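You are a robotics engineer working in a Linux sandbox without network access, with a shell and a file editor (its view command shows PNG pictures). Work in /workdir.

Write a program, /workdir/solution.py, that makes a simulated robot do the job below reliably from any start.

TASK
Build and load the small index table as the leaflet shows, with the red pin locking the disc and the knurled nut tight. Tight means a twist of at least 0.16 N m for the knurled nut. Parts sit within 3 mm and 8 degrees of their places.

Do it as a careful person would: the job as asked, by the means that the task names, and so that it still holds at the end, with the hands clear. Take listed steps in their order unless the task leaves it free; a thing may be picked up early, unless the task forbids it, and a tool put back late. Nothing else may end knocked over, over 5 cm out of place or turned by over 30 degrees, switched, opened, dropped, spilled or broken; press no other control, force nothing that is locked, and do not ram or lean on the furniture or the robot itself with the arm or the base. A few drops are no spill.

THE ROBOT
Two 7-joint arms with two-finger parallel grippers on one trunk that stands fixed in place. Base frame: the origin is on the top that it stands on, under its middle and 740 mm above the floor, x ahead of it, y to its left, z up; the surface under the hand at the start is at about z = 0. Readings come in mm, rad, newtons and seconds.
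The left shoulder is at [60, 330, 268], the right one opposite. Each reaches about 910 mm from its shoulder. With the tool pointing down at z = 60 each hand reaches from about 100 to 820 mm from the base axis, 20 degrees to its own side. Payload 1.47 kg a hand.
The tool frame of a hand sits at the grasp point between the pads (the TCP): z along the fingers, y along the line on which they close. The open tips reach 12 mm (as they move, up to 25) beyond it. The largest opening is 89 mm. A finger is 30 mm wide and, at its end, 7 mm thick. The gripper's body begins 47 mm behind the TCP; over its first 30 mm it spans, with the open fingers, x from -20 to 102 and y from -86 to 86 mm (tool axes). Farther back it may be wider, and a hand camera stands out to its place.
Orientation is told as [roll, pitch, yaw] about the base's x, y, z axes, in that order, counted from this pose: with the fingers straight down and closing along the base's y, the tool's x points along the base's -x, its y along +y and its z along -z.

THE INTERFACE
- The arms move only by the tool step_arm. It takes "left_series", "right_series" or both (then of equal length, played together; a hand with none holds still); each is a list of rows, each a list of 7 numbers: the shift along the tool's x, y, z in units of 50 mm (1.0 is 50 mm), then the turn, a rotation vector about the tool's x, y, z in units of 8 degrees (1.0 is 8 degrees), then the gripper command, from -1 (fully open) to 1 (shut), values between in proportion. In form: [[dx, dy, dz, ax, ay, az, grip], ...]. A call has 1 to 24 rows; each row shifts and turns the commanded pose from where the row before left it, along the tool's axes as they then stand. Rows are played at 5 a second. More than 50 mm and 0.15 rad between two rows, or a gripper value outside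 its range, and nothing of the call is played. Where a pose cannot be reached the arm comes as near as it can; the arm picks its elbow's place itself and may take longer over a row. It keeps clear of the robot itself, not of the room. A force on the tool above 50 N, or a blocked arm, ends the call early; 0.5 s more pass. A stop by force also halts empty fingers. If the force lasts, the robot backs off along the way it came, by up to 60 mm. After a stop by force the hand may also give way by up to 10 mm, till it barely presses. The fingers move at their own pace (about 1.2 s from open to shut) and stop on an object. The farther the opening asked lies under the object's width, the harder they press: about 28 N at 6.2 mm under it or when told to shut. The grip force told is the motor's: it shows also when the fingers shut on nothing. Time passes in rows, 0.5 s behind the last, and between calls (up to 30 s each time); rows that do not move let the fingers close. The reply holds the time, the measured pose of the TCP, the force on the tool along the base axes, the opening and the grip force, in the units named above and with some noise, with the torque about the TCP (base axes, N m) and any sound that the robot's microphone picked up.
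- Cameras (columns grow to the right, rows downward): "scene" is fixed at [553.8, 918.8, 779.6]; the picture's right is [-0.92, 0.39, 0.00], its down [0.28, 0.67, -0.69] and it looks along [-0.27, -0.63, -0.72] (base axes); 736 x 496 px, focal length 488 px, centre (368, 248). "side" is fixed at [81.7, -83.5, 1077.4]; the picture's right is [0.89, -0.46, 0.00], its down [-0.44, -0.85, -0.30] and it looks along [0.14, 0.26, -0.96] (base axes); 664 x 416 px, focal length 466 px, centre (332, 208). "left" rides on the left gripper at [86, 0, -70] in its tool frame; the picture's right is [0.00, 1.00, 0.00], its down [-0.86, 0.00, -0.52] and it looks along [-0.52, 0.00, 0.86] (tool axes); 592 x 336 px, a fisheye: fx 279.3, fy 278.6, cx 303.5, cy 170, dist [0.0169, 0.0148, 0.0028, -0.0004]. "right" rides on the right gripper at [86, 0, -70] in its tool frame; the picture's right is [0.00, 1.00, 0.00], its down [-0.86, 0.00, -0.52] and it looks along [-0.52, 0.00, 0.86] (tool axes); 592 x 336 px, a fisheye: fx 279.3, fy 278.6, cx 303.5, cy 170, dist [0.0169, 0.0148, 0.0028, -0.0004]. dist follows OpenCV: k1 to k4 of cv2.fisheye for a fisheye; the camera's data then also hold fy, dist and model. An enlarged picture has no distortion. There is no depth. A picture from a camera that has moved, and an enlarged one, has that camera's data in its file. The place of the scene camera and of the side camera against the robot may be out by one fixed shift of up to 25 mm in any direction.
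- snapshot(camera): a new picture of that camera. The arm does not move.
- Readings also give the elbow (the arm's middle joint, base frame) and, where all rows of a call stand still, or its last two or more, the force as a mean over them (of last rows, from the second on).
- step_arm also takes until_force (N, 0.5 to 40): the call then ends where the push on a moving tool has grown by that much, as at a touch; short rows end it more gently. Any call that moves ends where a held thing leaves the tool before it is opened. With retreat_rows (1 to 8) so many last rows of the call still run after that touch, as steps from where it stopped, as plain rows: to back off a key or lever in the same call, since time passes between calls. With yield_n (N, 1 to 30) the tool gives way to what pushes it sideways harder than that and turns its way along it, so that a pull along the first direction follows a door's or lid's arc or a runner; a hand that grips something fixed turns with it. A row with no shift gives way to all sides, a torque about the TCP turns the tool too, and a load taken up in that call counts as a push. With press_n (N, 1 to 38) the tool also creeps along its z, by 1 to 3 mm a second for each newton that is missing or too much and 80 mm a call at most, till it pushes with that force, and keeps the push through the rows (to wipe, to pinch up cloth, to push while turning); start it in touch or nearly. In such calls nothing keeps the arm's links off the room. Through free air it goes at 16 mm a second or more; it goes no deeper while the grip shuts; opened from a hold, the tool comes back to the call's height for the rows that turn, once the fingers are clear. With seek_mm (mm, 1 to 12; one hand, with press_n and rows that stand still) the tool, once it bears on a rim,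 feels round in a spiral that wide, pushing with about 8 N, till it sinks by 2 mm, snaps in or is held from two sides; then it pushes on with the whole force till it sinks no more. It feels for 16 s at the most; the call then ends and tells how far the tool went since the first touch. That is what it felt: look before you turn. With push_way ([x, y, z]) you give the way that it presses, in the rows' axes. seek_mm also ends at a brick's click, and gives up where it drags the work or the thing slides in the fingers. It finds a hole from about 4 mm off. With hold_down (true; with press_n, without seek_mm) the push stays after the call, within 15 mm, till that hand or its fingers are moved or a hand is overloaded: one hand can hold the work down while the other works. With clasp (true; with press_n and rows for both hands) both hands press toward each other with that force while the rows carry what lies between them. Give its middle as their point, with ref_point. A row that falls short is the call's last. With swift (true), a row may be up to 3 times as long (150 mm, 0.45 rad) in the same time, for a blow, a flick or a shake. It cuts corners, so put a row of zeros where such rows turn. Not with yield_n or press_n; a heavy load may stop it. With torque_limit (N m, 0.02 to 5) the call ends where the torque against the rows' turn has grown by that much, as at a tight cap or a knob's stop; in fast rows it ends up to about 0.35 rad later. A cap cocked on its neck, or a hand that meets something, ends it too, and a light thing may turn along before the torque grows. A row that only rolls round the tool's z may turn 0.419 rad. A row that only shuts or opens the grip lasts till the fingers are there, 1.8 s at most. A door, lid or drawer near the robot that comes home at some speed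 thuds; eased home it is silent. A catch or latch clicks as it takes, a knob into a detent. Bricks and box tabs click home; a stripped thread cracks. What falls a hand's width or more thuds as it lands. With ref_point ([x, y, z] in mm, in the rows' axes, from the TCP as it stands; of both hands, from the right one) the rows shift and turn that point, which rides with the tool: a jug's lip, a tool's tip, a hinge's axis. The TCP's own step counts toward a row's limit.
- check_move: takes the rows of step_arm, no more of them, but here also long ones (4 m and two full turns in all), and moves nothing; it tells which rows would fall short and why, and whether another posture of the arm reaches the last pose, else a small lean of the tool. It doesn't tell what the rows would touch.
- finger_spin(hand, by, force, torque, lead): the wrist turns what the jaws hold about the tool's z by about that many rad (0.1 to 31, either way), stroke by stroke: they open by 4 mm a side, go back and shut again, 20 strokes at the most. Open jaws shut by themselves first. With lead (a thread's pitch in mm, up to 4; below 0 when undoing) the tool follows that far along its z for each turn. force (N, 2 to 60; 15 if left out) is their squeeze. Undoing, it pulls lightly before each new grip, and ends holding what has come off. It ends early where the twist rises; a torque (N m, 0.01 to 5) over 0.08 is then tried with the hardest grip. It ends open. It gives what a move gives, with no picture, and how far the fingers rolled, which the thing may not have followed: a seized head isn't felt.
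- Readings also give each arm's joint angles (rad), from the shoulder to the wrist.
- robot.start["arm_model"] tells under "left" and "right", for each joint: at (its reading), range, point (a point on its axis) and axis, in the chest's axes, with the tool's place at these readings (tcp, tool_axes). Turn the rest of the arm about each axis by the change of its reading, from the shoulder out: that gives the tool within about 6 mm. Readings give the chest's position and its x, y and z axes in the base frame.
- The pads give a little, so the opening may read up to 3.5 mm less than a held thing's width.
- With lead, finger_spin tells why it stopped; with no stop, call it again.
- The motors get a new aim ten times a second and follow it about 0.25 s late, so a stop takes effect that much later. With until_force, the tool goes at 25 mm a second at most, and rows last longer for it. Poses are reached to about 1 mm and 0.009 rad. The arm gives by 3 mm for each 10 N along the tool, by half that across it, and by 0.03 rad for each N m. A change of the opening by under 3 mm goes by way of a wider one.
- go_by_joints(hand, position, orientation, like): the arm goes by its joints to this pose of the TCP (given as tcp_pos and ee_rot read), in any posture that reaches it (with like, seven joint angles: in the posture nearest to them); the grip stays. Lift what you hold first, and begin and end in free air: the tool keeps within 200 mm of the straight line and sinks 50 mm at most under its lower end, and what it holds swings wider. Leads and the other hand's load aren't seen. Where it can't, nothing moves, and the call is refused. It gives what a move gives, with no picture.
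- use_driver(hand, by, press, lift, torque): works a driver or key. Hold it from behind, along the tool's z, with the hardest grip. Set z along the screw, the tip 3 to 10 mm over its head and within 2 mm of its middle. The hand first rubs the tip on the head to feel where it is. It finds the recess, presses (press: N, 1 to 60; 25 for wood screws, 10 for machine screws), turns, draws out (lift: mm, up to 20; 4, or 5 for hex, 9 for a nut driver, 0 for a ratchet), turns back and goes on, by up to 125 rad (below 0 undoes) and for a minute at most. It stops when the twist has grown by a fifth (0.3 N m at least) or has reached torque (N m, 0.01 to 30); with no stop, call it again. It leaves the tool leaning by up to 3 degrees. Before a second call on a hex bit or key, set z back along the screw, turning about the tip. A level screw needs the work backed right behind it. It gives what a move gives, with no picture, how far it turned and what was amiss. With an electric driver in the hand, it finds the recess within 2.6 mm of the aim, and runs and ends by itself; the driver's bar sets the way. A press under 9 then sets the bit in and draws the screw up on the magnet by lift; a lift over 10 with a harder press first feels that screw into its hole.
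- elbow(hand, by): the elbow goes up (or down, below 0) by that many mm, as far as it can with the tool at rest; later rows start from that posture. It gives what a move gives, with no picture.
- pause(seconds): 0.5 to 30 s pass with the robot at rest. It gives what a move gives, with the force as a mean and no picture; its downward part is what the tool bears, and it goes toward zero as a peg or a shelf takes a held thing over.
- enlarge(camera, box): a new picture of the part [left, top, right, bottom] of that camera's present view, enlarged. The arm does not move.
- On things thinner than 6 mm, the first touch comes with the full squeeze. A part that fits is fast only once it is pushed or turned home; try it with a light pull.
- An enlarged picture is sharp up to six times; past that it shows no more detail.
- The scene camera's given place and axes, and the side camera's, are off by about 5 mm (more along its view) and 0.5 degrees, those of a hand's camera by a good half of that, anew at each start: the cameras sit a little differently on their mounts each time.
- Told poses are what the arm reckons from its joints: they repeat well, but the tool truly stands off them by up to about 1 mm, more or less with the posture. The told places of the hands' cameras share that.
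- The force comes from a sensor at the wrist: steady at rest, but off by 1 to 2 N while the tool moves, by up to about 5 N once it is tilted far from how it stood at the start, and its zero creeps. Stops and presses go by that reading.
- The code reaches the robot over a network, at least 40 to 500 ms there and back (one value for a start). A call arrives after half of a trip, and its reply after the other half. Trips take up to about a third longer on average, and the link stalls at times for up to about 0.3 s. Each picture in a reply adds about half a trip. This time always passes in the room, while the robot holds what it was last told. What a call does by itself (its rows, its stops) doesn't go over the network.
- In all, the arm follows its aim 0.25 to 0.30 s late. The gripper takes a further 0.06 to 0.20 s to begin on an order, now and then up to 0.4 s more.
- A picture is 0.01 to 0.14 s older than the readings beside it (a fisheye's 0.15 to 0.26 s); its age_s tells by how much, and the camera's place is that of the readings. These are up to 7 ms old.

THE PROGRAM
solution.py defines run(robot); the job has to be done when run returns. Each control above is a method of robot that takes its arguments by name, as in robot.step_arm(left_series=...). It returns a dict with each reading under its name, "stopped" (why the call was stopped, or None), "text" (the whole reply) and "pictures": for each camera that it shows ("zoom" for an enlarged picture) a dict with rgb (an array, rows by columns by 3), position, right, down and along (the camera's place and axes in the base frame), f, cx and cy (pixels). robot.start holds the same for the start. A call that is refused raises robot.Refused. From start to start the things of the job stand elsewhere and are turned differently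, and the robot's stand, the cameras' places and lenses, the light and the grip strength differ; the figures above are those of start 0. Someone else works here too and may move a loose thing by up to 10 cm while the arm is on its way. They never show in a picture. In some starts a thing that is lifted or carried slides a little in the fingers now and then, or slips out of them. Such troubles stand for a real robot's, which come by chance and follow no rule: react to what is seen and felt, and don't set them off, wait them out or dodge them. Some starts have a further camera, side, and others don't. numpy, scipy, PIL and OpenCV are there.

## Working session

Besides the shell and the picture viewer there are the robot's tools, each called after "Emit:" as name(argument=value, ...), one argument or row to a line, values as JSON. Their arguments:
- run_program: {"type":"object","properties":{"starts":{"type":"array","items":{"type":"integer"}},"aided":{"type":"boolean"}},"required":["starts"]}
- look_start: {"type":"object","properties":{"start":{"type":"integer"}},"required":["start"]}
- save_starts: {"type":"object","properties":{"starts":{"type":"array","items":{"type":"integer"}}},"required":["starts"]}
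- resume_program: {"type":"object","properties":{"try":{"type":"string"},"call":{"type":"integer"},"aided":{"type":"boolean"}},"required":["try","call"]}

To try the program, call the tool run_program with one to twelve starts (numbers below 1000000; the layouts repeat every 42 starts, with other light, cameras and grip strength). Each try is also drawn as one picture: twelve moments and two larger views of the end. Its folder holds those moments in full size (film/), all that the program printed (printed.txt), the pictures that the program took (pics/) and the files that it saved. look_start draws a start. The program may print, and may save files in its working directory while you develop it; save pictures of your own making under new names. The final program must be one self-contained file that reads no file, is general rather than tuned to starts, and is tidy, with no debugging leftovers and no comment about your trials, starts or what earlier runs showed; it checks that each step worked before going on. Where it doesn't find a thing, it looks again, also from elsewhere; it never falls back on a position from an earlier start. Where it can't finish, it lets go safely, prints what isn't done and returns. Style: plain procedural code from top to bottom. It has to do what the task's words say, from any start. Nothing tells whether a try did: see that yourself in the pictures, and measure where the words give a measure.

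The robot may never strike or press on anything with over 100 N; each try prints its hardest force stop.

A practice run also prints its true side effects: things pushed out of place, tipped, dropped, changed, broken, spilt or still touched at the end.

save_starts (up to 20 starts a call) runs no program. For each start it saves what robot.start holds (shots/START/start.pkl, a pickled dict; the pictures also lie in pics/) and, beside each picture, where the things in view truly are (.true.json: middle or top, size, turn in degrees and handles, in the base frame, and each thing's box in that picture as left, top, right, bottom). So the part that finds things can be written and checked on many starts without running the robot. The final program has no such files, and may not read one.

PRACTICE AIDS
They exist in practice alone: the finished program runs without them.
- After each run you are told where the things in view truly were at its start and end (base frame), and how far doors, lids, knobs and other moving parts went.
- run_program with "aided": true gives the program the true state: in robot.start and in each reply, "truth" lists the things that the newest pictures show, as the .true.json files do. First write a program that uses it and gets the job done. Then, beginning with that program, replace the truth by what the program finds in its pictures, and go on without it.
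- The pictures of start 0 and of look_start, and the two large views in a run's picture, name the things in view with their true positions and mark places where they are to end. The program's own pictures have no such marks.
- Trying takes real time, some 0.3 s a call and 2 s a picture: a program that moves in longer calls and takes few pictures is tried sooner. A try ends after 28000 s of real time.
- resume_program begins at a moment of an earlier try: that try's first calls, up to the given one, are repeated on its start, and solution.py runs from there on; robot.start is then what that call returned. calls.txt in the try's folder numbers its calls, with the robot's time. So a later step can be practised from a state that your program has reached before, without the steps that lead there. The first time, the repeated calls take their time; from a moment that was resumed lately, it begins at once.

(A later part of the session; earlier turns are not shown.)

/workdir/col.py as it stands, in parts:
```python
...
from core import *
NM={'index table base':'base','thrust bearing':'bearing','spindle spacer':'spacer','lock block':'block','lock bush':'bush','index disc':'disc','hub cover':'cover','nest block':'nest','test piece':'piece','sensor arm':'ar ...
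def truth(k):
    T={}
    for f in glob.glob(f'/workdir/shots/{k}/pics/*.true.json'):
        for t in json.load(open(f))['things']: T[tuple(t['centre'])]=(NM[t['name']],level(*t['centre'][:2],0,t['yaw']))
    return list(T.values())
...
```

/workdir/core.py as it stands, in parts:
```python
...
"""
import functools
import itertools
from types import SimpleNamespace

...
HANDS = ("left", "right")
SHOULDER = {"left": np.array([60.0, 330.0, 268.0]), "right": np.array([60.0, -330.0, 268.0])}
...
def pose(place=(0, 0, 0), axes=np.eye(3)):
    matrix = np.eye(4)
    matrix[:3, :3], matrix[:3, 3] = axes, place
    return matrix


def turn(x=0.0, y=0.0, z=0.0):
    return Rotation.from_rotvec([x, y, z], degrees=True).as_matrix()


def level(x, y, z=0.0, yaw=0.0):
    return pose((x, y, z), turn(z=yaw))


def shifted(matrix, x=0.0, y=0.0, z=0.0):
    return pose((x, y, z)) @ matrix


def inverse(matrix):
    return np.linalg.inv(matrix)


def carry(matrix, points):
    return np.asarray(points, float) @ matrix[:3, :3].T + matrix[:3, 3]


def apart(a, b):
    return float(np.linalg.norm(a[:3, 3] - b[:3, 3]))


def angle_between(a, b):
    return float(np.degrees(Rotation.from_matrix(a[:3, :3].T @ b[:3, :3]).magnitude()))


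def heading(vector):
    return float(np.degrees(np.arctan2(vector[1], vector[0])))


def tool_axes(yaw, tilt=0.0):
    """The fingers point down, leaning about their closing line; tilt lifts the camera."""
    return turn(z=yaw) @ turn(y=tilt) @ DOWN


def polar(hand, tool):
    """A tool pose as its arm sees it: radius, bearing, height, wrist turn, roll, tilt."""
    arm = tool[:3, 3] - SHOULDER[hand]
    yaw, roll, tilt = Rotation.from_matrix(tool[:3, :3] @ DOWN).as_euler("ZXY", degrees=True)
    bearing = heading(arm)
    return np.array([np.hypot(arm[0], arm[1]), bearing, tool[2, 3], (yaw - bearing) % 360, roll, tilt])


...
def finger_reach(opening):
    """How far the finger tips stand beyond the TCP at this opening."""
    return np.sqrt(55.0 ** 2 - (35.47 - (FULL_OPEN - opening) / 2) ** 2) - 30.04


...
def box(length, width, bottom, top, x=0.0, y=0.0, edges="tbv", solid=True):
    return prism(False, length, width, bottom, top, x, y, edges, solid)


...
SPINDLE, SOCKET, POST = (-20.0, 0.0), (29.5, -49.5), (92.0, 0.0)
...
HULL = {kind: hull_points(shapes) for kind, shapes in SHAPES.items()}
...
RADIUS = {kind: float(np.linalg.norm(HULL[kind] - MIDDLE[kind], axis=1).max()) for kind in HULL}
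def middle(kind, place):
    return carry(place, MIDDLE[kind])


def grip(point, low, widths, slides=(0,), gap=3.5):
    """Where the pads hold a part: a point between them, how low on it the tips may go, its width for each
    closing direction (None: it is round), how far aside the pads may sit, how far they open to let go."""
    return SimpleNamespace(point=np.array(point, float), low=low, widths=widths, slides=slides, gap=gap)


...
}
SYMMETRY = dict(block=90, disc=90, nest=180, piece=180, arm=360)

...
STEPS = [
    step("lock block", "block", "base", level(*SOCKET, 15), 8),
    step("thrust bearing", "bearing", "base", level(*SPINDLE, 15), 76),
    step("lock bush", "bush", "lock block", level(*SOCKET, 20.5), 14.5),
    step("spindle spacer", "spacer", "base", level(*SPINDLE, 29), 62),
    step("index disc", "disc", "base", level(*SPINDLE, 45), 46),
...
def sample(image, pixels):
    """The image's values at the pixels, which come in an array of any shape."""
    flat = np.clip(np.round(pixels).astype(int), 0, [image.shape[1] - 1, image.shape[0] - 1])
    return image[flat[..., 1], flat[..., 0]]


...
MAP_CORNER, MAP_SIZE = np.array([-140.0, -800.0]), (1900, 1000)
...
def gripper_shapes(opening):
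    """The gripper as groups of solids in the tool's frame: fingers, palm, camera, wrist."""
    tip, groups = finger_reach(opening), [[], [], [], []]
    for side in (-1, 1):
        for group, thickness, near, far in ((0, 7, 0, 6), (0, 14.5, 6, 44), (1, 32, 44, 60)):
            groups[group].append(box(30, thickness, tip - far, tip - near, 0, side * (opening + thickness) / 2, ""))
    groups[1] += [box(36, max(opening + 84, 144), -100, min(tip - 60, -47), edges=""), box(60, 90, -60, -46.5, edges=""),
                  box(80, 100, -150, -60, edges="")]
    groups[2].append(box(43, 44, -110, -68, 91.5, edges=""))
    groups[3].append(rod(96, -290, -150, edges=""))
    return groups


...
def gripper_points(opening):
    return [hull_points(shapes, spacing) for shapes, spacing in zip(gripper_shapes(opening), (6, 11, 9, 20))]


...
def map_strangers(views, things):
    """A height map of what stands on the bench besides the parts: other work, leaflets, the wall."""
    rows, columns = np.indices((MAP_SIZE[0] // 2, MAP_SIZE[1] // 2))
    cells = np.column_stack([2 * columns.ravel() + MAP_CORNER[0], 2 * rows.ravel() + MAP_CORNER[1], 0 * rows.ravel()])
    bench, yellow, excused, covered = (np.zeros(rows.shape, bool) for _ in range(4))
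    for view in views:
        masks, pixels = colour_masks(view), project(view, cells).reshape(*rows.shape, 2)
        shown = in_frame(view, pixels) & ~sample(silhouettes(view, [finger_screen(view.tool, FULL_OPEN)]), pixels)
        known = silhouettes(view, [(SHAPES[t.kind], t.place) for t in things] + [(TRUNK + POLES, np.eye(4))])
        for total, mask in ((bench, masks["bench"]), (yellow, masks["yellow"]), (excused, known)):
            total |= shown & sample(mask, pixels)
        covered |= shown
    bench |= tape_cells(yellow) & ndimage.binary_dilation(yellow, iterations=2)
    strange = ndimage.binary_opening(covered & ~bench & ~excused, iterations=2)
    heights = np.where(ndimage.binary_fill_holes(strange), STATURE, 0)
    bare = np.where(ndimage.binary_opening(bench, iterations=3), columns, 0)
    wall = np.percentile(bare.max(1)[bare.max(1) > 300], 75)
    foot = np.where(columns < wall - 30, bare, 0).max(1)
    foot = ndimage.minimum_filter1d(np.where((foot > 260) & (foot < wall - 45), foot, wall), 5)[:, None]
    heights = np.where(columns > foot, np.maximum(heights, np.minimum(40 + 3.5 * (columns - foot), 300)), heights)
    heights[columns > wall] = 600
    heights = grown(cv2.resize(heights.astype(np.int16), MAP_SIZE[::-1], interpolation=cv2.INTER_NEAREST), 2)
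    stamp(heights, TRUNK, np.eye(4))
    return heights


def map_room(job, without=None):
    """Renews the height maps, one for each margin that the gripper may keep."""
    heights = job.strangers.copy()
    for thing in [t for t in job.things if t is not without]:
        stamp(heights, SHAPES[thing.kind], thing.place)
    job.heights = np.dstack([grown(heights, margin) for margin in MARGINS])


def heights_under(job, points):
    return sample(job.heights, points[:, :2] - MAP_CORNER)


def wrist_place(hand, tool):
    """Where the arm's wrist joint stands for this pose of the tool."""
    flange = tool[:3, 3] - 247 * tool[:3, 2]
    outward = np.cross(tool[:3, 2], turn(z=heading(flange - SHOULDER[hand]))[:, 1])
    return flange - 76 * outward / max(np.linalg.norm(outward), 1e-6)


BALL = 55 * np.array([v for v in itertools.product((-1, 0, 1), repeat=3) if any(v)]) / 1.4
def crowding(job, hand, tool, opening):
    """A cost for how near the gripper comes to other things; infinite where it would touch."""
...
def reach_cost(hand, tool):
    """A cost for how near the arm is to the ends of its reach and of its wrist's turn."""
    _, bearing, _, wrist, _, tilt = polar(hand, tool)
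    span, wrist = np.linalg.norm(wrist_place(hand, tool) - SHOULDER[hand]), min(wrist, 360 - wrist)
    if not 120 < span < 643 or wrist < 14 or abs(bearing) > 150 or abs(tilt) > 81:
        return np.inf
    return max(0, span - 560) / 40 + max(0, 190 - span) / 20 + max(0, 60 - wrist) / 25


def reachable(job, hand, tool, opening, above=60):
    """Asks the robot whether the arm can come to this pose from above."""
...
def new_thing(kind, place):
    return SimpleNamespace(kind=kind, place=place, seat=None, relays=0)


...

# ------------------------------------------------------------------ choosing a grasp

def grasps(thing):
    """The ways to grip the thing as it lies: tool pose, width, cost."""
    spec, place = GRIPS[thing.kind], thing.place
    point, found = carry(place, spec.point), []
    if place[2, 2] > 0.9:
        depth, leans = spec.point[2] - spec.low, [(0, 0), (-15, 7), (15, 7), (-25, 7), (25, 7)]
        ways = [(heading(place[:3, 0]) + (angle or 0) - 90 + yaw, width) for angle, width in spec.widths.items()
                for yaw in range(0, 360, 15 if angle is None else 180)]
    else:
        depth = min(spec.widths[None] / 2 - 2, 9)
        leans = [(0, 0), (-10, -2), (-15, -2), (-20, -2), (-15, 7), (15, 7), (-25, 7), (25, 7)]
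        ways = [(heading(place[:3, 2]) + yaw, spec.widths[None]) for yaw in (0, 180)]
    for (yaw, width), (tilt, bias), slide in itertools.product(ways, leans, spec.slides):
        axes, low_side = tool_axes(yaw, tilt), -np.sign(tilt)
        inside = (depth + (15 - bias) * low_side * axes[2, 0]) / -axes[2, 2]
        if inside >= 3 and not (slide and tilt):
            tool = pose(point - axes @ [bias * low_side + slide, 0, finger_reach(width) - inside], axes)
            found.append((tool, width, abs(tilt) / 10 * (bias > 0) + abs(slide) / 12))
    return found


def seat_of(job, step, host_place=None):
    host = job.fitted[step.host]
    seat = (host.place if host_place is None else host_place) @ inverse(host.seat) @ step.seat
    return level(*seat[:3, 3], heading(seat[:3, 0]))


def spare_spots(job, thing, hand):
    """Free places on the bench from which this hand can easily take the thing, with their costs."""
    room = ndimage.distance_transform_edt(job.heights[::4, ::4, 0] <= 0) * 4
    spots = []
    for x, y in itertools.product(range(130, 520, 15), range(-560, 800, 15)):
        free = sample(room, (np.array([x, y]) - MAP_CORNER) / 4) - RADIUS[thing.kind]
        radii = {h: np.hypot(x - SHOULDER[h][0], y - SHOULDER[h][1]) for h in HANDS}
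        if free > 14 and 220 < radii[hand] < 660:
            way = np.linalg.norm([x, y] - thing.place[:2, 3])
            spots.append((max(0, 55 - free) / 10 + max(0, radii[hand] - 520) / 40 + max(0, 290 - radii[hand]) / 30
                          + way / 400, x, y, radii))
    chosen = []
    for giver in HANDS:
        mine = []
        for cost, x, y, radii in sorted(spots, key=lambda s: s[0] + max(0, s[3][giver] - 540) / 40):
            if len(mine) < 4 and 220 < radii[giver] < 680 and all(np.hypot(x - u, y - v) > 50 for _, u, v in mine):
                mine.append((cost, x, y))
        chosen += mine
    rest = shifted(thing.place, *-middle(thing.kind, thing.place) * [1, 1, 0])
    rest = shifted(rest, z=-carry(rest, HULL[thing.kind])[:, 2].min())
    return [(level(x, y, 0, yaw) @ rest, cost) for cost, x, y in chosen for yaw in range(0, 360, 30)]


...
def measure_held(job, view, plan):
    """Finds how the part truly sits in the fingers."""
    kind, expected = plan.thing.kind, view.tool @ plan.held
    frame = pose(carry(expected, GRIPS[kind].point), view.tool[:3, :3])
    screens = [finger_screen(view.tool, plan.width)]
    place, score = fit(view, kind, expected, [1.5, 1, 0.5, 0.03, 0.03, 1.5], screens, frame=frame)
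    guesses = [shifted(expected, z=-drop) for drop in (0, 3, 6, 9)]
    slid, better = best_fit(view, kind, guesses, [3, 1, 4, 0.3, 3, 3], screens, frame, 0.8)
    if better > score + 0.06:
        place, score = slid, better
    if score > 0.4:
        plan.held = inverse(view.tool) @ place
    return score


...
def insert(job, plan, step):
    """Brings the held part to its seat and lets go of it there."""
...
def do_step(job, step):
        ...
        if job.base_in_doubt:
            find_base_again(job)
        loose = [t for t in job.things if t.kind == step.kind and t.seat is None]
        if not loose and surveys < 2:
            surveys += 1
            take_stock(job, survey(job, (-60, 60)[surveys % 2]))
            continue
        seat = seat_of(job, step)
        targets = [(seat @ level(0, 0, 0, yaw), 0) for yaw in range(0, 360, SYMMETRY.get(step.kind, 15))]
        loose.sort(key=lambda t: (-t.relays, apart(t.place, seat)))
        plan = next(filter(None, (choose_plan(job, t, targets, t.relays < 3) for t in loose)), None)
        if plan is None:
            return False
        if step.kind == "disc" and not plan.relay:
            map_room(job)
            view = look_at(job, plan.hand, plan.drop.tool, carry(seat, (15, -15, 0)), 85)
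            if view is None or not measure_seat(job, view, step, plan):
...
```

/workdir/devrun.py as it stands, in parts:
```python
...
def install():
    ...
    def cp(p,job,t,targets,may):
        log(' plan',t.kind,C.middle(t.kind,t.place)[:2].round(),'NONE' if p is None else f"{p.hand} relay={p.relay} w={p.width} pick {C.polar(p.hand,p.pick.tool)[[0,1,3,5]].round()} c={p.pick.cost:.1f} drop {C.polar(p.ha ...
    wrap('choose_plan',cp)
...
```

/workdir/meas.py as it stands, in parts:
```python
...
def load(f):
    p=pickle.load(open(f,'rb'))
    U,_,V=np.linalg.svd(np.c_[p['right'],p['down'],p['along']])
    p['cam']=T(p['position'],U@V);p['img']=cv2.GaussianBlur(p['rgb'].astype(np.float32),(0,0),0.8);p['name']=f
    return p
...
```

View /workdir/pics/rooms.png

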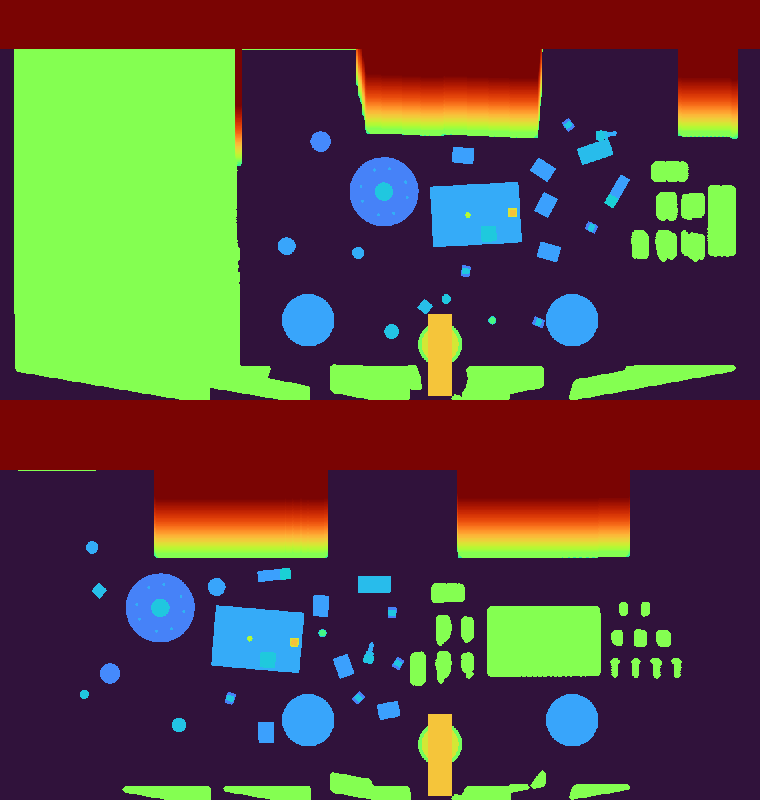

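View /workdir/shots/9/pics/000_scene.png

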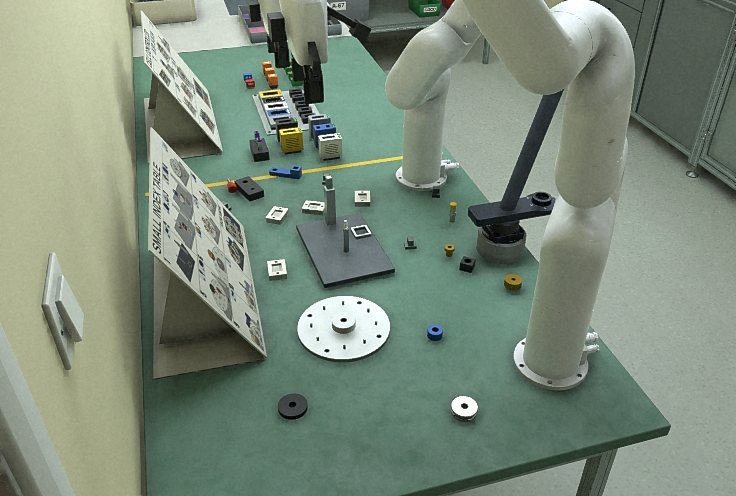

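View /workdir/shots/5/pics/000_scene.png

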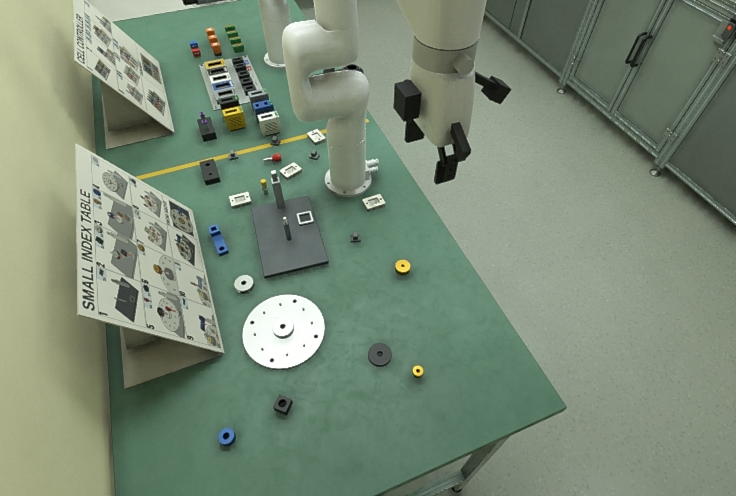

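```bash
cd /workdir && cat > /tmp/a.py <<'E'
import sys;sys.path.insert(0,'/workdir')
from col import *
np.set_printoptions(precision=0,suppress=True)
for k,foot,top in((9,(266,358),(152,248)),(5,(224,353),(84,316)),(0,(273,346),(143,273))):
    c=json.load(open(f'shots/{k}/pics/000_scene.json'));
    if k==9:print(c)
    ray=lambda p:np.array(c['along'])+np.array(c['right'])*(p[0]-c['cx'])/c['f']+np.array(c['down'])*(p[1]-c['cy'])/c['f']
    o=np.array(c['position']);r=ray(foot);F=o-r*o[2]/r[2];r=ray(top);T=o+r*(F[1]-o[1])/r[1];print(F,T,(T[2])/(T[0]-F[0]))
for k in range(20):
    b=[P for n,P in truth(k) if n=='base'][0]
    f=lambda p:[round(np.linalg.norm(carry(b,(*p,0))[:2]-SHOULDER[h][:2])) for h in HANDS]
    print(k,b[:2,3],round(heading(b[:3,0])),'spindle',f(SPINDLE),'socket',f(SOCKET),'post',f(POST))
E
python3 /tmp/a.py
```

```text
{'position': [590.4, 1048.1, 888.2], 'right': [-0.9617, 0.274, 0.0], 'down': [0.1616, 0.5671, -0.8076], 'along': [-0.2213, -0.7767, -0.5897], 'f': 681.4, 'cx': 368.0, 'cy': 248.0, 'age_s': 0.046}
[527. 152.   0.] [677. 152. 277.] 1.8449857619280314
[470. 675.   0.] [623. 675. 257.] 1.684070474040303
[524. 398.   0.] [667. 398. 272.] 1.901425582902628
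0 [305. 205.] -90 spindle [267, 607] socket [249, 542] post [327, 506]
1 [219.  79.] -92 spindle [281, 458] socket [299, 396] post [377, 353]
2 [305. -45.] -90 spindle [431, 391] socket [449, 322] post [527, 312]
3 [209. -34.] 72 spindle [409, 312] socket [407, 371] post [329, 423]
4 [234. 103.] 23 spindle [282, 453] socket [342, 456] post [322, 536]
5 [263. 457.] -95 spindle [252, 832] socket [182, 777] post [198, 722]
6 [305. 105.] -90 spindle [319, 517] socket [321, 450] post [401, 422]
7 [221. -19.] 127 spindle [404, 342] socket [348, 408] post [295, 399]
8 [305.   8.] -95 spindle [390, 435] socket [397, 368] post [477, 342]
9 [321. -89.] -87 spindle [476, 368] socket [499, 298] post [576, 305]
10 [286. 231.] 179 spindle [265, 612] socket [203, 642] post [166, 578]Traceback (most recent call last):
  File "/tmp/a.py", line 10, in <module>
    b=[P for n,P in truth(k) if n=='base'][0]
                    ~~~~~^^^
  File "/workdir/col.py", line 7, in truth
    for t in json.load(open(f))['things']: T[tuple(t['centre'])]=(NM[t['name']],level(*t['centre'][:2],0,t['yaw']))
                                                                  ~~^^^^^^^^^^^
KeyError: 'lock pin'
```

```bash
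cd /workdir && sed -i "s/'sensor arm':'arm'}/'sensor arm':'arm','lock pin':'pin'}/; s/(NM\[t\['name'\]\],/(NM.get(t['name'],t['name']),/" col.py && python3 /tmp/a.py | tail -9; python3 - <<'E'
import json,glob
for k in range(20):
    S={}
    for f in glob.glob(f'/workdir/shots/{k}/pics/*.true.json'):
        for t in json.load(open(f))['things']: S[t['name']]=t
    for n in S:
        if n not in('index table base','thrust bearing','spindle spacer','lock block','lock bush','index disc','hub cover','nest block','test piece','sensor arm'): print(k,S[n])
E
```

```text
11 [305. -95.] -90 spindle [473, 354] socket [495, 284] post [572, 284]
12 [254. 204.] -101 spindle [225, 588] socket [202, 533] post [279, 477]
13 [361. -12.] 11 spindle [446, 422] socket [513, 437] post [508, 515]
14 [305. -95.] -90 spindle [473, 354] socket [495, 284] post [572, 284]
15 [ 250. -113.] -16 spindle [470, 280] socket [539, 261] post [545, 338]
16 [284.  21.] -85 spindle [365, 432] socket [386, 363] post [463, 348]
17 [ 340. -144.] -93 spindle [534, 348] socket [551, 279] post [629, 291]
18 [280. 251.] 1 spindle [215, 614] socket [281, 588] post [321, 661]
19 [252. 182.] -83 spindle [229, 565] socket [235, 499] post [314, 467]
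11 {'name': 'lock pin', 'centre': [281.0, -423.0, 11.0], 'size': [22.0, 22.0, 50.0], 'yaw': -29.0, 'tilt': 90, 'foot_top_z': [0.0, 22.0], 'box': [16, -19, 53, 19]}
```

View /workdir/shots/11/pics/000_scene.png

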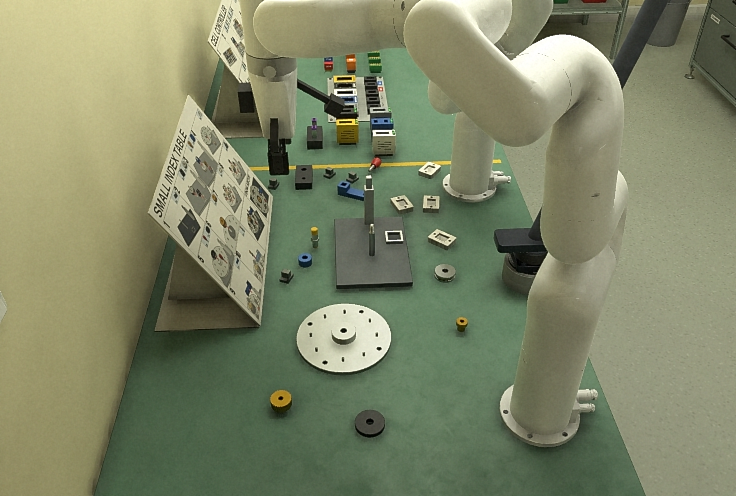

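```bash
cd /workdir && python3 - <<'E'
import re
s=open('src/p2_parts.py').read()
a=s.index('def grip(point');b=s.index('SYMMETRY =')
s=s[:a]+'''def grip(width, bottom, top, lows, way=None, breadth=0.0, x=0.0, slides=(0, -8, 8), gap=3.5, cost=0.0):
    """Two faces that the pads can hold, or a round flank if no way is given: their distance, their extent, how
    low the finger tips may go, how far aside the pads may sit, and how far they open to let go."""
    frames = [level(x, 0, (bottom + top) / 2, yaw - 90) for yaw in (range(0, 180, 15) if way is None else [way])]
    face = [(u, 0, v) for u in np.linspace(-0.5, 0.5, 9) * breadth for v in np.linspace(-0.5, 0.5, 21) * (top - bottom)]
    return SimpleNamespace(width=width, frames=frames, face=np.array(face), lows=lows, slides=slides, gap=gap, cost=cost)


def by_ends(length, breadth, cost=2.0):
    """A grip on the top and the bottom of a part that lies on its side."""
    spec = grip(length, -breadth / 2, breadth / 2, (), 90, breadth, cost=cost)
    spec.frames = [pose((0, 0, length / 2), turn(x=90))]
    return spec


GRIPS = {
    "block": [grip(26, 0, 20, (10,), way, 26) for way in (0, 90)],
    "bearing": [grip(42, 0, 14, (7.8, 2))],
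    "bush": [grip(21, 14.5, 22, (15.8, 8))],
    "spacer": [grip(28, 0, 16, (4,))],
    "disc": [grip(43, 8, 22, (10,))],
    "pin": [grip(22, 34, 48.2, (33,)), grip(8, 2, 24, (), cost=2), by_ends(50.2, 5)],
    "cover": [grip(48, 0, 9, (1.6,))],
    "nut": [grip(34, 6.5, 21.5, (9,))],
    "nest": [grip(50, 0, 13, (2.5,), 0, 36, slides=(0, -10, 10, -19, 19), gap=2.5), grip(36, 0, 13, (2.5,), 90, 50)],
    "piece": [grip(11.2, 8, 22, (10,), 0, 15.5), grip(15.5, 8, 22, (10,), 90, 11.2)],
    "arm": [grip(24, 0, 25, (4,), 90, 24, 28), grip(24, 13, 25, (15,), 0, 24, 28, cost=1),
            grip(24, 0, 13, (2,), 90, 30, -12, cost=2)],
    "sensor": [grip(14, 36.3, 47, (33,))],
}
'''+s[b:]
open('src/p2_parts.py','w').write(s)

s=open('src/p3c_room.py').read()
s=s.replace('''    groups[1] += [box(36, max(opening + 84, 144), -100, min(tip - 60, -47), edges=""), box(60, 90, -60, -46.5, edges=""),
                  box(80, 100, -150, -60, edges="")]''','''    groups[1] += [box(36, max(opening + 84, 144), -100, min(tip - 60, -47), edges=""),
                  box(50, 90, -77, -46.5, 4.5, edges=""), box(20, 90, -77, -60, 35, edges=""), box(80, 100, -150, -77, edges="")]''')
s=s.replace("np.maximum(heights, np.minimum(40 + 3.5 * (columns - foot), 300))","np.minimum(14 + 3.7 * (columns - foot), 300)")
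open('src/p3c_room.py','w').write(s)

s=open('src/p4_move.py').read()
s=s.replace("not 120 < span < 643","not 105 < span < 643").replace("max(0, 190 - span) / 20","max(0, 190 - span) / 25 + max(0, 135 - span) / 5")
open('src/p4_move.py','w').write(s)

s=open('src/p6_plan.py').read()
a=s.index('def grasps');b=s.index('def seat_of')
s=s[:a]+'''def grasps(thing):
    """The ways to grip the thing as it lies, each with a cost for how little it bears or how much it leans."""
    upright, floor = thing.place[2, 2] > 0.9, carry(thing.place, HULL[thing.kind])[:, 2].min()
    found = []
    for spec in GRIPS[thing.kind]:
        frames = [thing.place @ frame for frame in spec.frames]
        for frame, flip, tilt in itertools.product([f for f in frames if abs(f[2, 1]) < 0.15], (-90, 90), TILTS):
            axes, face = tool_axes(heading(frame[:3, 1]) + flip, tilt), carry(frame, spec.face)
            aside = np.r_[axes[:2, 0], 0] / np.hypot(*axes[:2, 0])
            for slide, low in itertools.product(spec.slides, spec.lows if upright else (2,)):
                tips = pose(np.r_[frame[:2, 3], floor + low + 15 * abs(axes[2, 0])] + slide * aside, axes)
                local = carry(inverse(tips), face)
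                touched = face[(abs(local[:, 0]) < 14.5) & (local[:, 2] < 0) & (local[:, 2] > -35)]
                bite = np.ptp(touched, axis=0).max() if len(touched) else 0
                if bite > 3:
                    cost = spec.cost + abs(slide) / 12 + 0.6 * max(0, 6 - bite) + abs(tilt) / (15 if upright else 60)
                    tool = tips @ pose((0, 0, -finger_reach(spec.width)))
                    found.append(SimpleNamespace(tool=tool, width=spec.width, gap=spec.gap, cost=cost,
                                                 point=carry(inverse(thing.place), touched.mean(0))))
    return [g for g in found if thing.kind != "nut" or True]


'''+s[b:]
s=s.replace('''    return [g for g in found if thing.kind != "nut" or True]''','    return found')
s=s.replace('''# ------------------------------------------------------------------ choosing a grasp
''','''# ------------------------------------------------------------------ choosing a grasp

TILTS = (0, -12, 12, -22, 22, -32, 32, 45)

''')
a=s.index('def spare_spots')
s=s[:a]+'''def spare_spots(job, thing, then):
    """Free places on the bench from which the thing can be taken as the plan "then" holds it, with their costs."""
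    room = ndimage.distance_transform_edt(job.heights[::4, ::4, 0] <= 0) * 4
    spots = []
    for x, y in itertools.product(range(130, 520, 15), range(-560, 800, 15)):
        free = sample(room, (np.array([x, y]) - MAP_CORNER) / 4) - RADIUS[thing.kind]
        radii = {h: np.hypot(x - SHOULDER[h][0], y - SHOULDER[h][1]) for h in HANDS}
        if free > 14 and 220 < radii[then.hand] < 660:
            way = np.linalg.norm([x, y] - thing.place[:2, 3])
            spots.append((max(0, 55 - free) / 10 + abs(radii[then.hand] - 400) / 200 + way / 400, x, y, radii))
    chosen = []
    for giver in HANDS:
        mine = []
        for cost, x, y, radii in sorted(spots, key=lambda s: s[0] + max(0, abs(s[3][giver] - 400) - 140) / 40):
            if len(mine) < 4 and 220 < radii[giver] < 680 and all(np.hypot(x - u, y - v) > 50 for _, u, v in mine):
                mine.append((cost, x, y))
        chosen += mine
    rest = shifted(thing.place, *-middle(thing.kind, thing.place) * [1, 1, 0])
    rest = shifted(rest, z=-carry(rest, HULL[thing.kind])[:, 2].min())
    places = [(level(x, y, 0, yaw) @ rest, cost) for cost, x, y in chosen for yaw in range(0, 360, 30)]
    return [(place, cost + stop_cost(job, then.hand, place @ inverse(then.held), then.width + 11))
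            for place, cost in places]


def alike(a, b, distance, angle):
    return apart(a, b) < distance and angle_between(a, b) < angle


def stop_cost(job, hand, tool, opening):
    """What speaks against opening or shutting the fingers in this pose."""
    cost = reach_cost(hand, tool)
    if cost == np.inf:
        return cost
    return cost + crowding(job, hand, tool, opening) + 3 * sum(h == hand and alike(tool, t, 25, 20) for h, t in job.mishaps)


def cheapest(job, thing, targets, limit=np.inf, anywhere=False):
    """The cheapest plan that takes the thing to one of the targets; with anywhere, wherever it may lie."""
    stops, plans, verdicts = {}, [], []

    def stop(hand, tool, opening):
        key = (hand, opening, *np.round(tool[:3].ravel() * 20 + 0.013).astype(int))
        if key not in stops:
            stops[key] = SimpleNamespace(tool=tool, opening=opening, cost=stop_cost(job, hand, tool, opening))
        return stops[key]

    def in_reach(hand, there):
        known = [ok for h, tool, ok in verdicts if h == hand and alike(tool, there.tool, 1 if ok else 6, 5)]
        if not known:
            known.append(len(verdicts) < 150 and reachable(job, hand, there.tool, there.opening))
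            verdicts.append((hand, there.tool, known[0]))
        return known[0]

    choices = [(2 * g.cost + 0.4 * (hand != job.hand), hand, g) for g in grasps(thing) for hand in HANDS]
    for bound, hand, grasp in sorted((c for c in choices if c[0] < limit), key=lambda c: c[0]) + [(limit, None, None)]:
        while plans and plans[0][0] < bound:
            plan = heapq.heappop(plans)[-1]
            if (anywhere or in_reach(plan.hand, plan.pick)) and in_reach(plan.hand, plan.drop):
                return plan
        if grasp is None:
            return None
        pick, held = stop(hand, grasp.tool, grasp.width + 11), inverse(grasp.tool) @ thing.place
        bound += 0 if anywhere else pick.cost
        for target, extra in targets if bound < limit else []:
            drop = stop(hand, target @ inverse(held), grasp.width + 2 * grasp.gap)
            if bound + drop.cost + extra < limit and (thing.kind != "nut" or extra or on_axis(held)):
                plan = SimpleNamespace(hand=hand, thing=thing, width=grasp.width, point=grasp.point, held=held, pick=pick,
                                       drop=drop, target=target, price=bound + drop.cost + extra, relay=extra > 0)
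                heapq.heappush(plans, (plan.price, id(plan), plan))


def on_axis(held):
    return abs(held[2, 2]) > 0.999 and np.hypot(*held[:2, 3]) < 1


def choose_plan(job, thing, targets, may_relay):
    """The best way to bring the thing to one of the targets, or first to a spare spot."""
    map_room(job, without=thing)
    targets = [(target, 0) for target in targets]
    direct = cheapest(job, thing, targets)
    limit = np.inf if direct is None else direct.price - 5
    then = cheapest(job, thing, targets, limit, anywhere=True) if may_relay else None
    return then and cheapest(job, thing, spare_spots(job, thing, then), limit - then.price + 3) or direct
'''
open('src/p6_plan.py','w').write(s)
s=open('src/p1_geo.py').read().replace("import functools\n","import functools\nimport heapq\n");open('src/p1_geo.py','w').write(s)
s=open('src/p7_act.py').read()
s=s.replace("carry(expected, GRIPS[kind].point)","carry(expected, plan.point)").replace("[(seat @ level(0, 0, 0, yaw), 0) for yaw in","[seat @ level(0, 0, 0, yaw) for yaw in")
open('src/p7_act.py','w').write(s)
s=open('devrun.py').read()
s=s.replace("g={p.cost:.1f}","price={p.price:.1f} held={p.held[[0,2],3].round(1)}")
open('devrun.py','w').write(s)
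E
cat > t3.py <<'E'
from viz import *
import core,time,sys
np.set_printoptions(precision=1,suppress=True,linewidth=200)
core.reachable=lambda *a,**k:True
def why(job,hand,tool,opening):
    groups=[carry(tool,p) for p in gripper_points(opening)]+[wrist_place(hand,tool)+BALL]
    return [round(float((heights_under(job,p)[:,0]-(p[:,2]-r+.6)).max()),1) for p,r in zip(groups,(0,.5,1,1,1))]
for k in map(int,sys.argv[1:]):
    T,st=pickle.load(open(f'pics/room{k}.pkl','rb'));T0=time.time()
    job=SimpleNamespace(things=[new_thing(t.kind,t.place) for t in T],strangers=st,fitted={},mishaps=[],hand='left')
    b=[t for t in job.things if t.kind=='base'][0];b.seat=np.eye(4);job.fitted['base']=b
    for s in STEPS:
        t=[t for t in job.things if t.kind==s.kind and t.seat is None][0];seat=seat_of(job,s)
        tg=[seat@level(0,0,0,y) for y in range(0,360,SYMMETRY.get(s.kind,15))]
        for n in range(4):
            t0=time.time();p=choose_plan(job,t,tg,n<3)
            if p is None:
                print(k,s.name,'NONE',t.place[:2,3]);map_room(job,t)
                for nm in('pick','drop'):
                  R=[]
                  for h in HANDS:
                    for g in grasps(t):
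                      for tl in ([g.tool] if nm=='pick' else [q@inverse(t.place)@g.tool for q in tg[:4]]):
                        if reach_cost(h,tl)<99:
                            y=why(job,h,tl,g.width+(11 if nm=='pick' else 2*g.gap));R.append((max(y),y,h,polar(h,tl).round()))
                  R.sort(key=lambda r:r[0]);print('   ',nm,len(R),R[:1])
            elif p.relay or p.price>4.5 or n: print(k,s.name,f"{p.hand} relay={p.relay} w={p.width} pick {polar(p.hand,p.pick.tool)[[0,1,3,5]].round()} c={p.pick.cost:.1f} drop {polar(p.hand,p.drop.tool)[[0,1,3,5]].round()} c={p.drop.cost:.1f} price={p.price:.1f} held={p.held[[0,2],3]}",round(time.time()-t0,1))
            if p: job.hand=p.hand
            if p and p.relay: t.place=p.target
            else: break
        t.place=seat;t.seat=s.seat;job.fitted[s.name]=t
    print('time',round(time.time()-T0))
E
python3 build.py; export OMP_NUM_THREADS=1; (python3 t.py pics/a.png 9 0 1 3 4 >/dev/null & python3 t.py pics/b.png 5 7 10 12 15 17 > /dev/null; wait); (python3 t3.py 9 0 > /tmp/o1 & python3 t3.py 5 10 > /tmp/o2; wait); cat /tmp/o1 /tmp/o2
```

```text
9 lock block left relay=False w=26 pick [285. -81. 312. -12.] c=1.9 drop [496. -66.  69. -12.] c=0.0 price=4.9 held=[-5.1 39.3] 0.2
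9 red pin right relay=True w=50.2 pick [479. -10. 200.   0.] c=0.4 drop [401.  74. 115.   0.] c=0.0 price=8.5 held=[-8.  13.7] 1.2
9 red pin right relay=False w=22 pick [421.  77. 203. -22.] c=0.0 drop [305.  48.  75.  68.] c=0.0 price=0.7 held=[-39.3  37.4] 0.1
9 nest block 1 right relay=False w=50 pick [284.  10. 232.   0.] c=0.0 drop [325.  35. 238.   0.] c=5.0 price=8.2 held=[19.  25.1] 0.3
9 nest block 4 left relay=False w=50 pick [616. -76. 240.   0.] c=0.0 drop [445. -65. 248.  -0.] c=4.0 price=7.6 held=[19.  25.1] 0.3
9 test piece 4 left relay=False w=15.5 pick [571. -90. 340. -12.] c=3.5 drop [457. -63. 156. -12.] c=0.4 price=5.9 held=[ 2.7 37.8] 0.3
time 5
0 nest block 1 right relay=True w=36 pick [428.  86. 160.   0.] c=0.0 drop [409.  78. 259.   0.] c=0.0 price=1.8 held=[-0.  26.7] 0.9
0 nest block 1 left relay=False w=50 pick [260. -69. 136.   0.] c=0.3 drop [306. -37. 306.   0.] c=5.3 price=9.1 held=[19.  25.1] 0.4
0 nest block 4 right relay=False w=50 pick [488.  83. 196.  12.] c=0.0 drop [578.  73. 106.  12.] c=1.5 price=6.7 held=[17.4 32. ] 0.3
time 4
5 lock bush left relay=False w=21 pick [561.  83. 187. -12.] c=0.0 drop [179.  33. 217. -12.] c=1.3 price=6.1 held=[11.8 41.8] 1.0
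5 red pin left relay=True w=22 pick [219. -44. 212. -12.] c=0.0 drop [494. -32. 110. -12.] c=0.0 price=1.5 held=[39.  10.8] 2.1
5 red pin left relay=False w=22 pick [489. -31. 289. -22.] c=0.0 drop [181.  40.  90.  68.] c=0.0 price=0.7 held=[-39.3  37.4] 0.2
5 nest block 1 left relay=False w=50 pick [286.  -2.  91.   0.] c=3.4 drop [210.  20. 245.   0.] c=6.8 price=13.3 held=[19.  25.1] 0.4
5 nest block 3 left relay=False w=50 pick [121. 105. 167. -32.] c=0.2 drop [300.  46. 220. -32.] c=0.4 price=4.8 held=[ 5.5 31.4] 0.1
5 nest block 4 left relay=False w=50 pick [205. -88. 280.   0.] c=3.6 drop [200.  50. 125.   0.] c=6.1 price=12.9 held=[19.  25.1] 0.4
5 test piece 4 left relay=False w=15.5 pick [146. -65. 200. -22.] c=1.9 drop [219.  47. 218. -22.] c=0.4 price=5.3 held=[ 5.9 39.4] 0.1
5 sensor arm left relay=False w=24 pick [371.  10.  86.  12.] c=6.4 drop [199.  12.  73.  12.] c=0.6 price=8.6 held=[-28.9  26. ] 0.5
time 7
10 nest block 1 right relay=False w=50 pick [590.  22. 123.   0.] c=0.0 drop [590.  73. 106.   0.] c=5.0 price=8.6 held=[19.  25.1] 0.3
10 nest block 4 left relay=False w=50 pick [395. -64. 141.   0.] c=0.0 drop [251.  -5. 274.  -0.] c=4.2 price=7.8 held=[-19.   25.1] 0.3
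time 3
```

```bash
cd /workdir && cat solution.py
```

```text
import sys; sys.path.insert(0,'/workdir')
import devrun
def run(robot): devrun.main(robot)
```

Emit:
run_program(
  starts=[0,2],
)

```text
start 0: the program ran to its end; ended at 900 s after 503 calls; force stops 0; side effects: none; picture: runs/014_start0/film.png
truly, at the start (base frame, mm): index table base middle [305.0, 205.0, 66.0], turned -90.0 degrees; thrust bearing middle [182.0, 396.0, 7.0], turned -13.0 degrees; spindle spacer middle [193.0, 538.0, 8.0], turned 15.0 degrees; lock block middle [432.0, 362.0, 10.0], turned 153.0 degrees; lock bush middle [170.0, 251.0, 11.0], turned -140.0 degrees; index disc middle [402.0, 498.0, 11.0], turned 99.0 degrees; hub cover middle [356.0, 669.0, 5.0], turned -11.0 degrees; nest block middle [85.0, 99.0, 7.0], turned 67.0 degrees; test piece middle [122.0, -22.0, 11.0], turned 121.0 degrees; nest block middle [313.0, -6.0, 7.0], turned 152.0 degrees; test piece middle [395.0, -22.0, 11.0], turned 70.0 degrees; nest block middle [474.0, 203.0, 7.0], turned 131.0 degrees; test piece middle [394.0, -150.0, 11.0], turned -62.0 degrees; nest block middle [117.0, 179.0, 7.0], turned 9.0 degrees; test piece middle [230.0, -55.0, 11.0], turned 59.0 degrees; sensor arm middle [479.0, 105.0, 13.0], turned 116.0 degrees
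truly, at the end (base frame, mm): index table base middle [305.0, 205.0, 66.0], turned -90.0 degrees; thrust bearing middle [305.0, 225.0, 22.0], turned -28.0 degrees; spindle spacer middle [305.0, 225.0, 37.0], turned -112.0 degrees; lock block middle [255.0, 176.0, 25.0], turned -90.0 degrees; lock bush middle [255.0, 176.0, 32.0], turned -25.0 degrees; index disc middle [305.0, 225.0, 56.0], turned 180.0 degrees; hub cover middle [305.0, 225.0, 72.0], turned -116.0 degrees; nest block middle [85.0, 99.0, 7.0], turned 67.0 degrees; test piece middle [122.0, -22.0, 11.0], turned 121.0 degrees; nest block middle [361.0, 225.0, 60.0], turned 90.0 degrees; test piece middle [395.0, -22.0, 11.0], turned 70.0 degrees; nest block middle [305.0, 169.0, 60.0], turned 179.0 degrees; test piece middle [394.0, -150.0, 11.0], turned -62.0 degrees; nest block middle [305.0, 282.0, 60.0], turned -180.0 degrees; test piece middle [230.0, -55.0, 11.0], turned 59.0 degrees; sensor arm middle [479.0, 105.0, 13.0], turned 116.0 degrees
done 11 real 1320

start 2: the program ran to its end; ended at 1761 s after 701 calls; force stops 0; side effects: none; picture: runs/014_start2/film.png
truly, at the start (base frame, mm): index table base middle [305.0, -45.0, 66.0], turned -90.0 degrees; thrust bearing middle [469.0, -4.0, 7.0], turned -85.0 degrees; spindle spacer middle [43.0, 120.0, 8.0], turned -128.0 degrees; lock block middle [199.0, 306.0, 10.0], turned -175.0 degrees; lock bush middle [364.0, 398.0, 11.0], turned -39.0 degrees; index disc middle [368.0, 238.0, 11.0], turned -2.0 degrees; hub cover middle [145.0, 418.0, 5.0], turned 135.0 degrees; nest block middle [460.0, -239.0, 7.0], turned 2.0 degrees; test piece middle [148.0, -75.0, 11.0], turned 170.0 degrees; nest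 block middle [159.0, 14.0, 7.0], turned -102.0 degrees; test piece middle [477.0, -439.0, 11.0], turned -144.0 degrees; nest block middle [219.0, -312.0, 7.0], turned 100.0 degrees; test piece middle [299.0, -341.0, 11.0], turned -15.0 degrees; nest block middle [554.0, -399.0, 7.0], turned -85.0 degrees; test piece middle [338.0, -419.0, 11.0], turned -149.0 degrees; sensor arm middle [369.0, -289.0, 13.0], turned 91.0 degrees
truly, at the end (base frame, mm): index table base middle [305.0, -45.0, 66.0], turned -90.0 degrees; thrust bearing middle [305.0, -25.0, 22.0], turned 92.0 degrees; spindle spacer middle [305.0, -25.0, 37.0], turned 65.0 degrees; lock block middle [256.0, -75.0, 25.0], turned 0.0 degrees; lock bush middle [256.0, -76.0, 32.0], turned -112.0 degrees; index disc middle [305.0, -25.0, 56.0], turned -88.0 degrees; hub cover middle [305.0, -25.0, 72.0], turned 120.0 degrees; nest block middle [361.0, -24.0, 59.0], turned -87.0 degrees; test piece middle [306.0, -81.0, 71.0], turned -179.0 degrees; nest block middle [306.0, -81.0, 59.0], turned 2.0 degrees; test piece middle [477.0, -439.0, 11.0], turned -144.0 degrees; nest block middle [303.0, 31.0, 60.0], turned 2.0 degrees; test piece middle [361.0, -23.0, 71.0], turned -87.0 degrees; nest block middle [249.0, -27.0, 60.0], turned -88.0 degrees; test piece middle [303.0, 30.0, 71.0], turned 2.0 degrees; sensor arm middle [369.0, -289.0, 13.0], turned 91.0 degrees
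/workdir/devrun.py", line 35, in g
    r=f(*a,**k);after(r,*a,**k);return r
  File "/workdir/core.py", line 1271, in insert
    if mind_the_drop(job, plan):
       ~~~~~~~~~~~~~^^^^^^^^^^^
  File "/workdir/core.py", line 1183, in mind_the_drop
    forget(job, thing)
    ~~~~~~^^^^^^^^^^^^
  File "/workdir/core.py", line 1127, in forget
    job.things.remove(thing)
    ~~~~~~~~~~~~~~~~~^^^^^^^
ValueError: The truth value of an array with more than one element is ambiguous. Use a.any() or a.all()

done 14 real 3226
```

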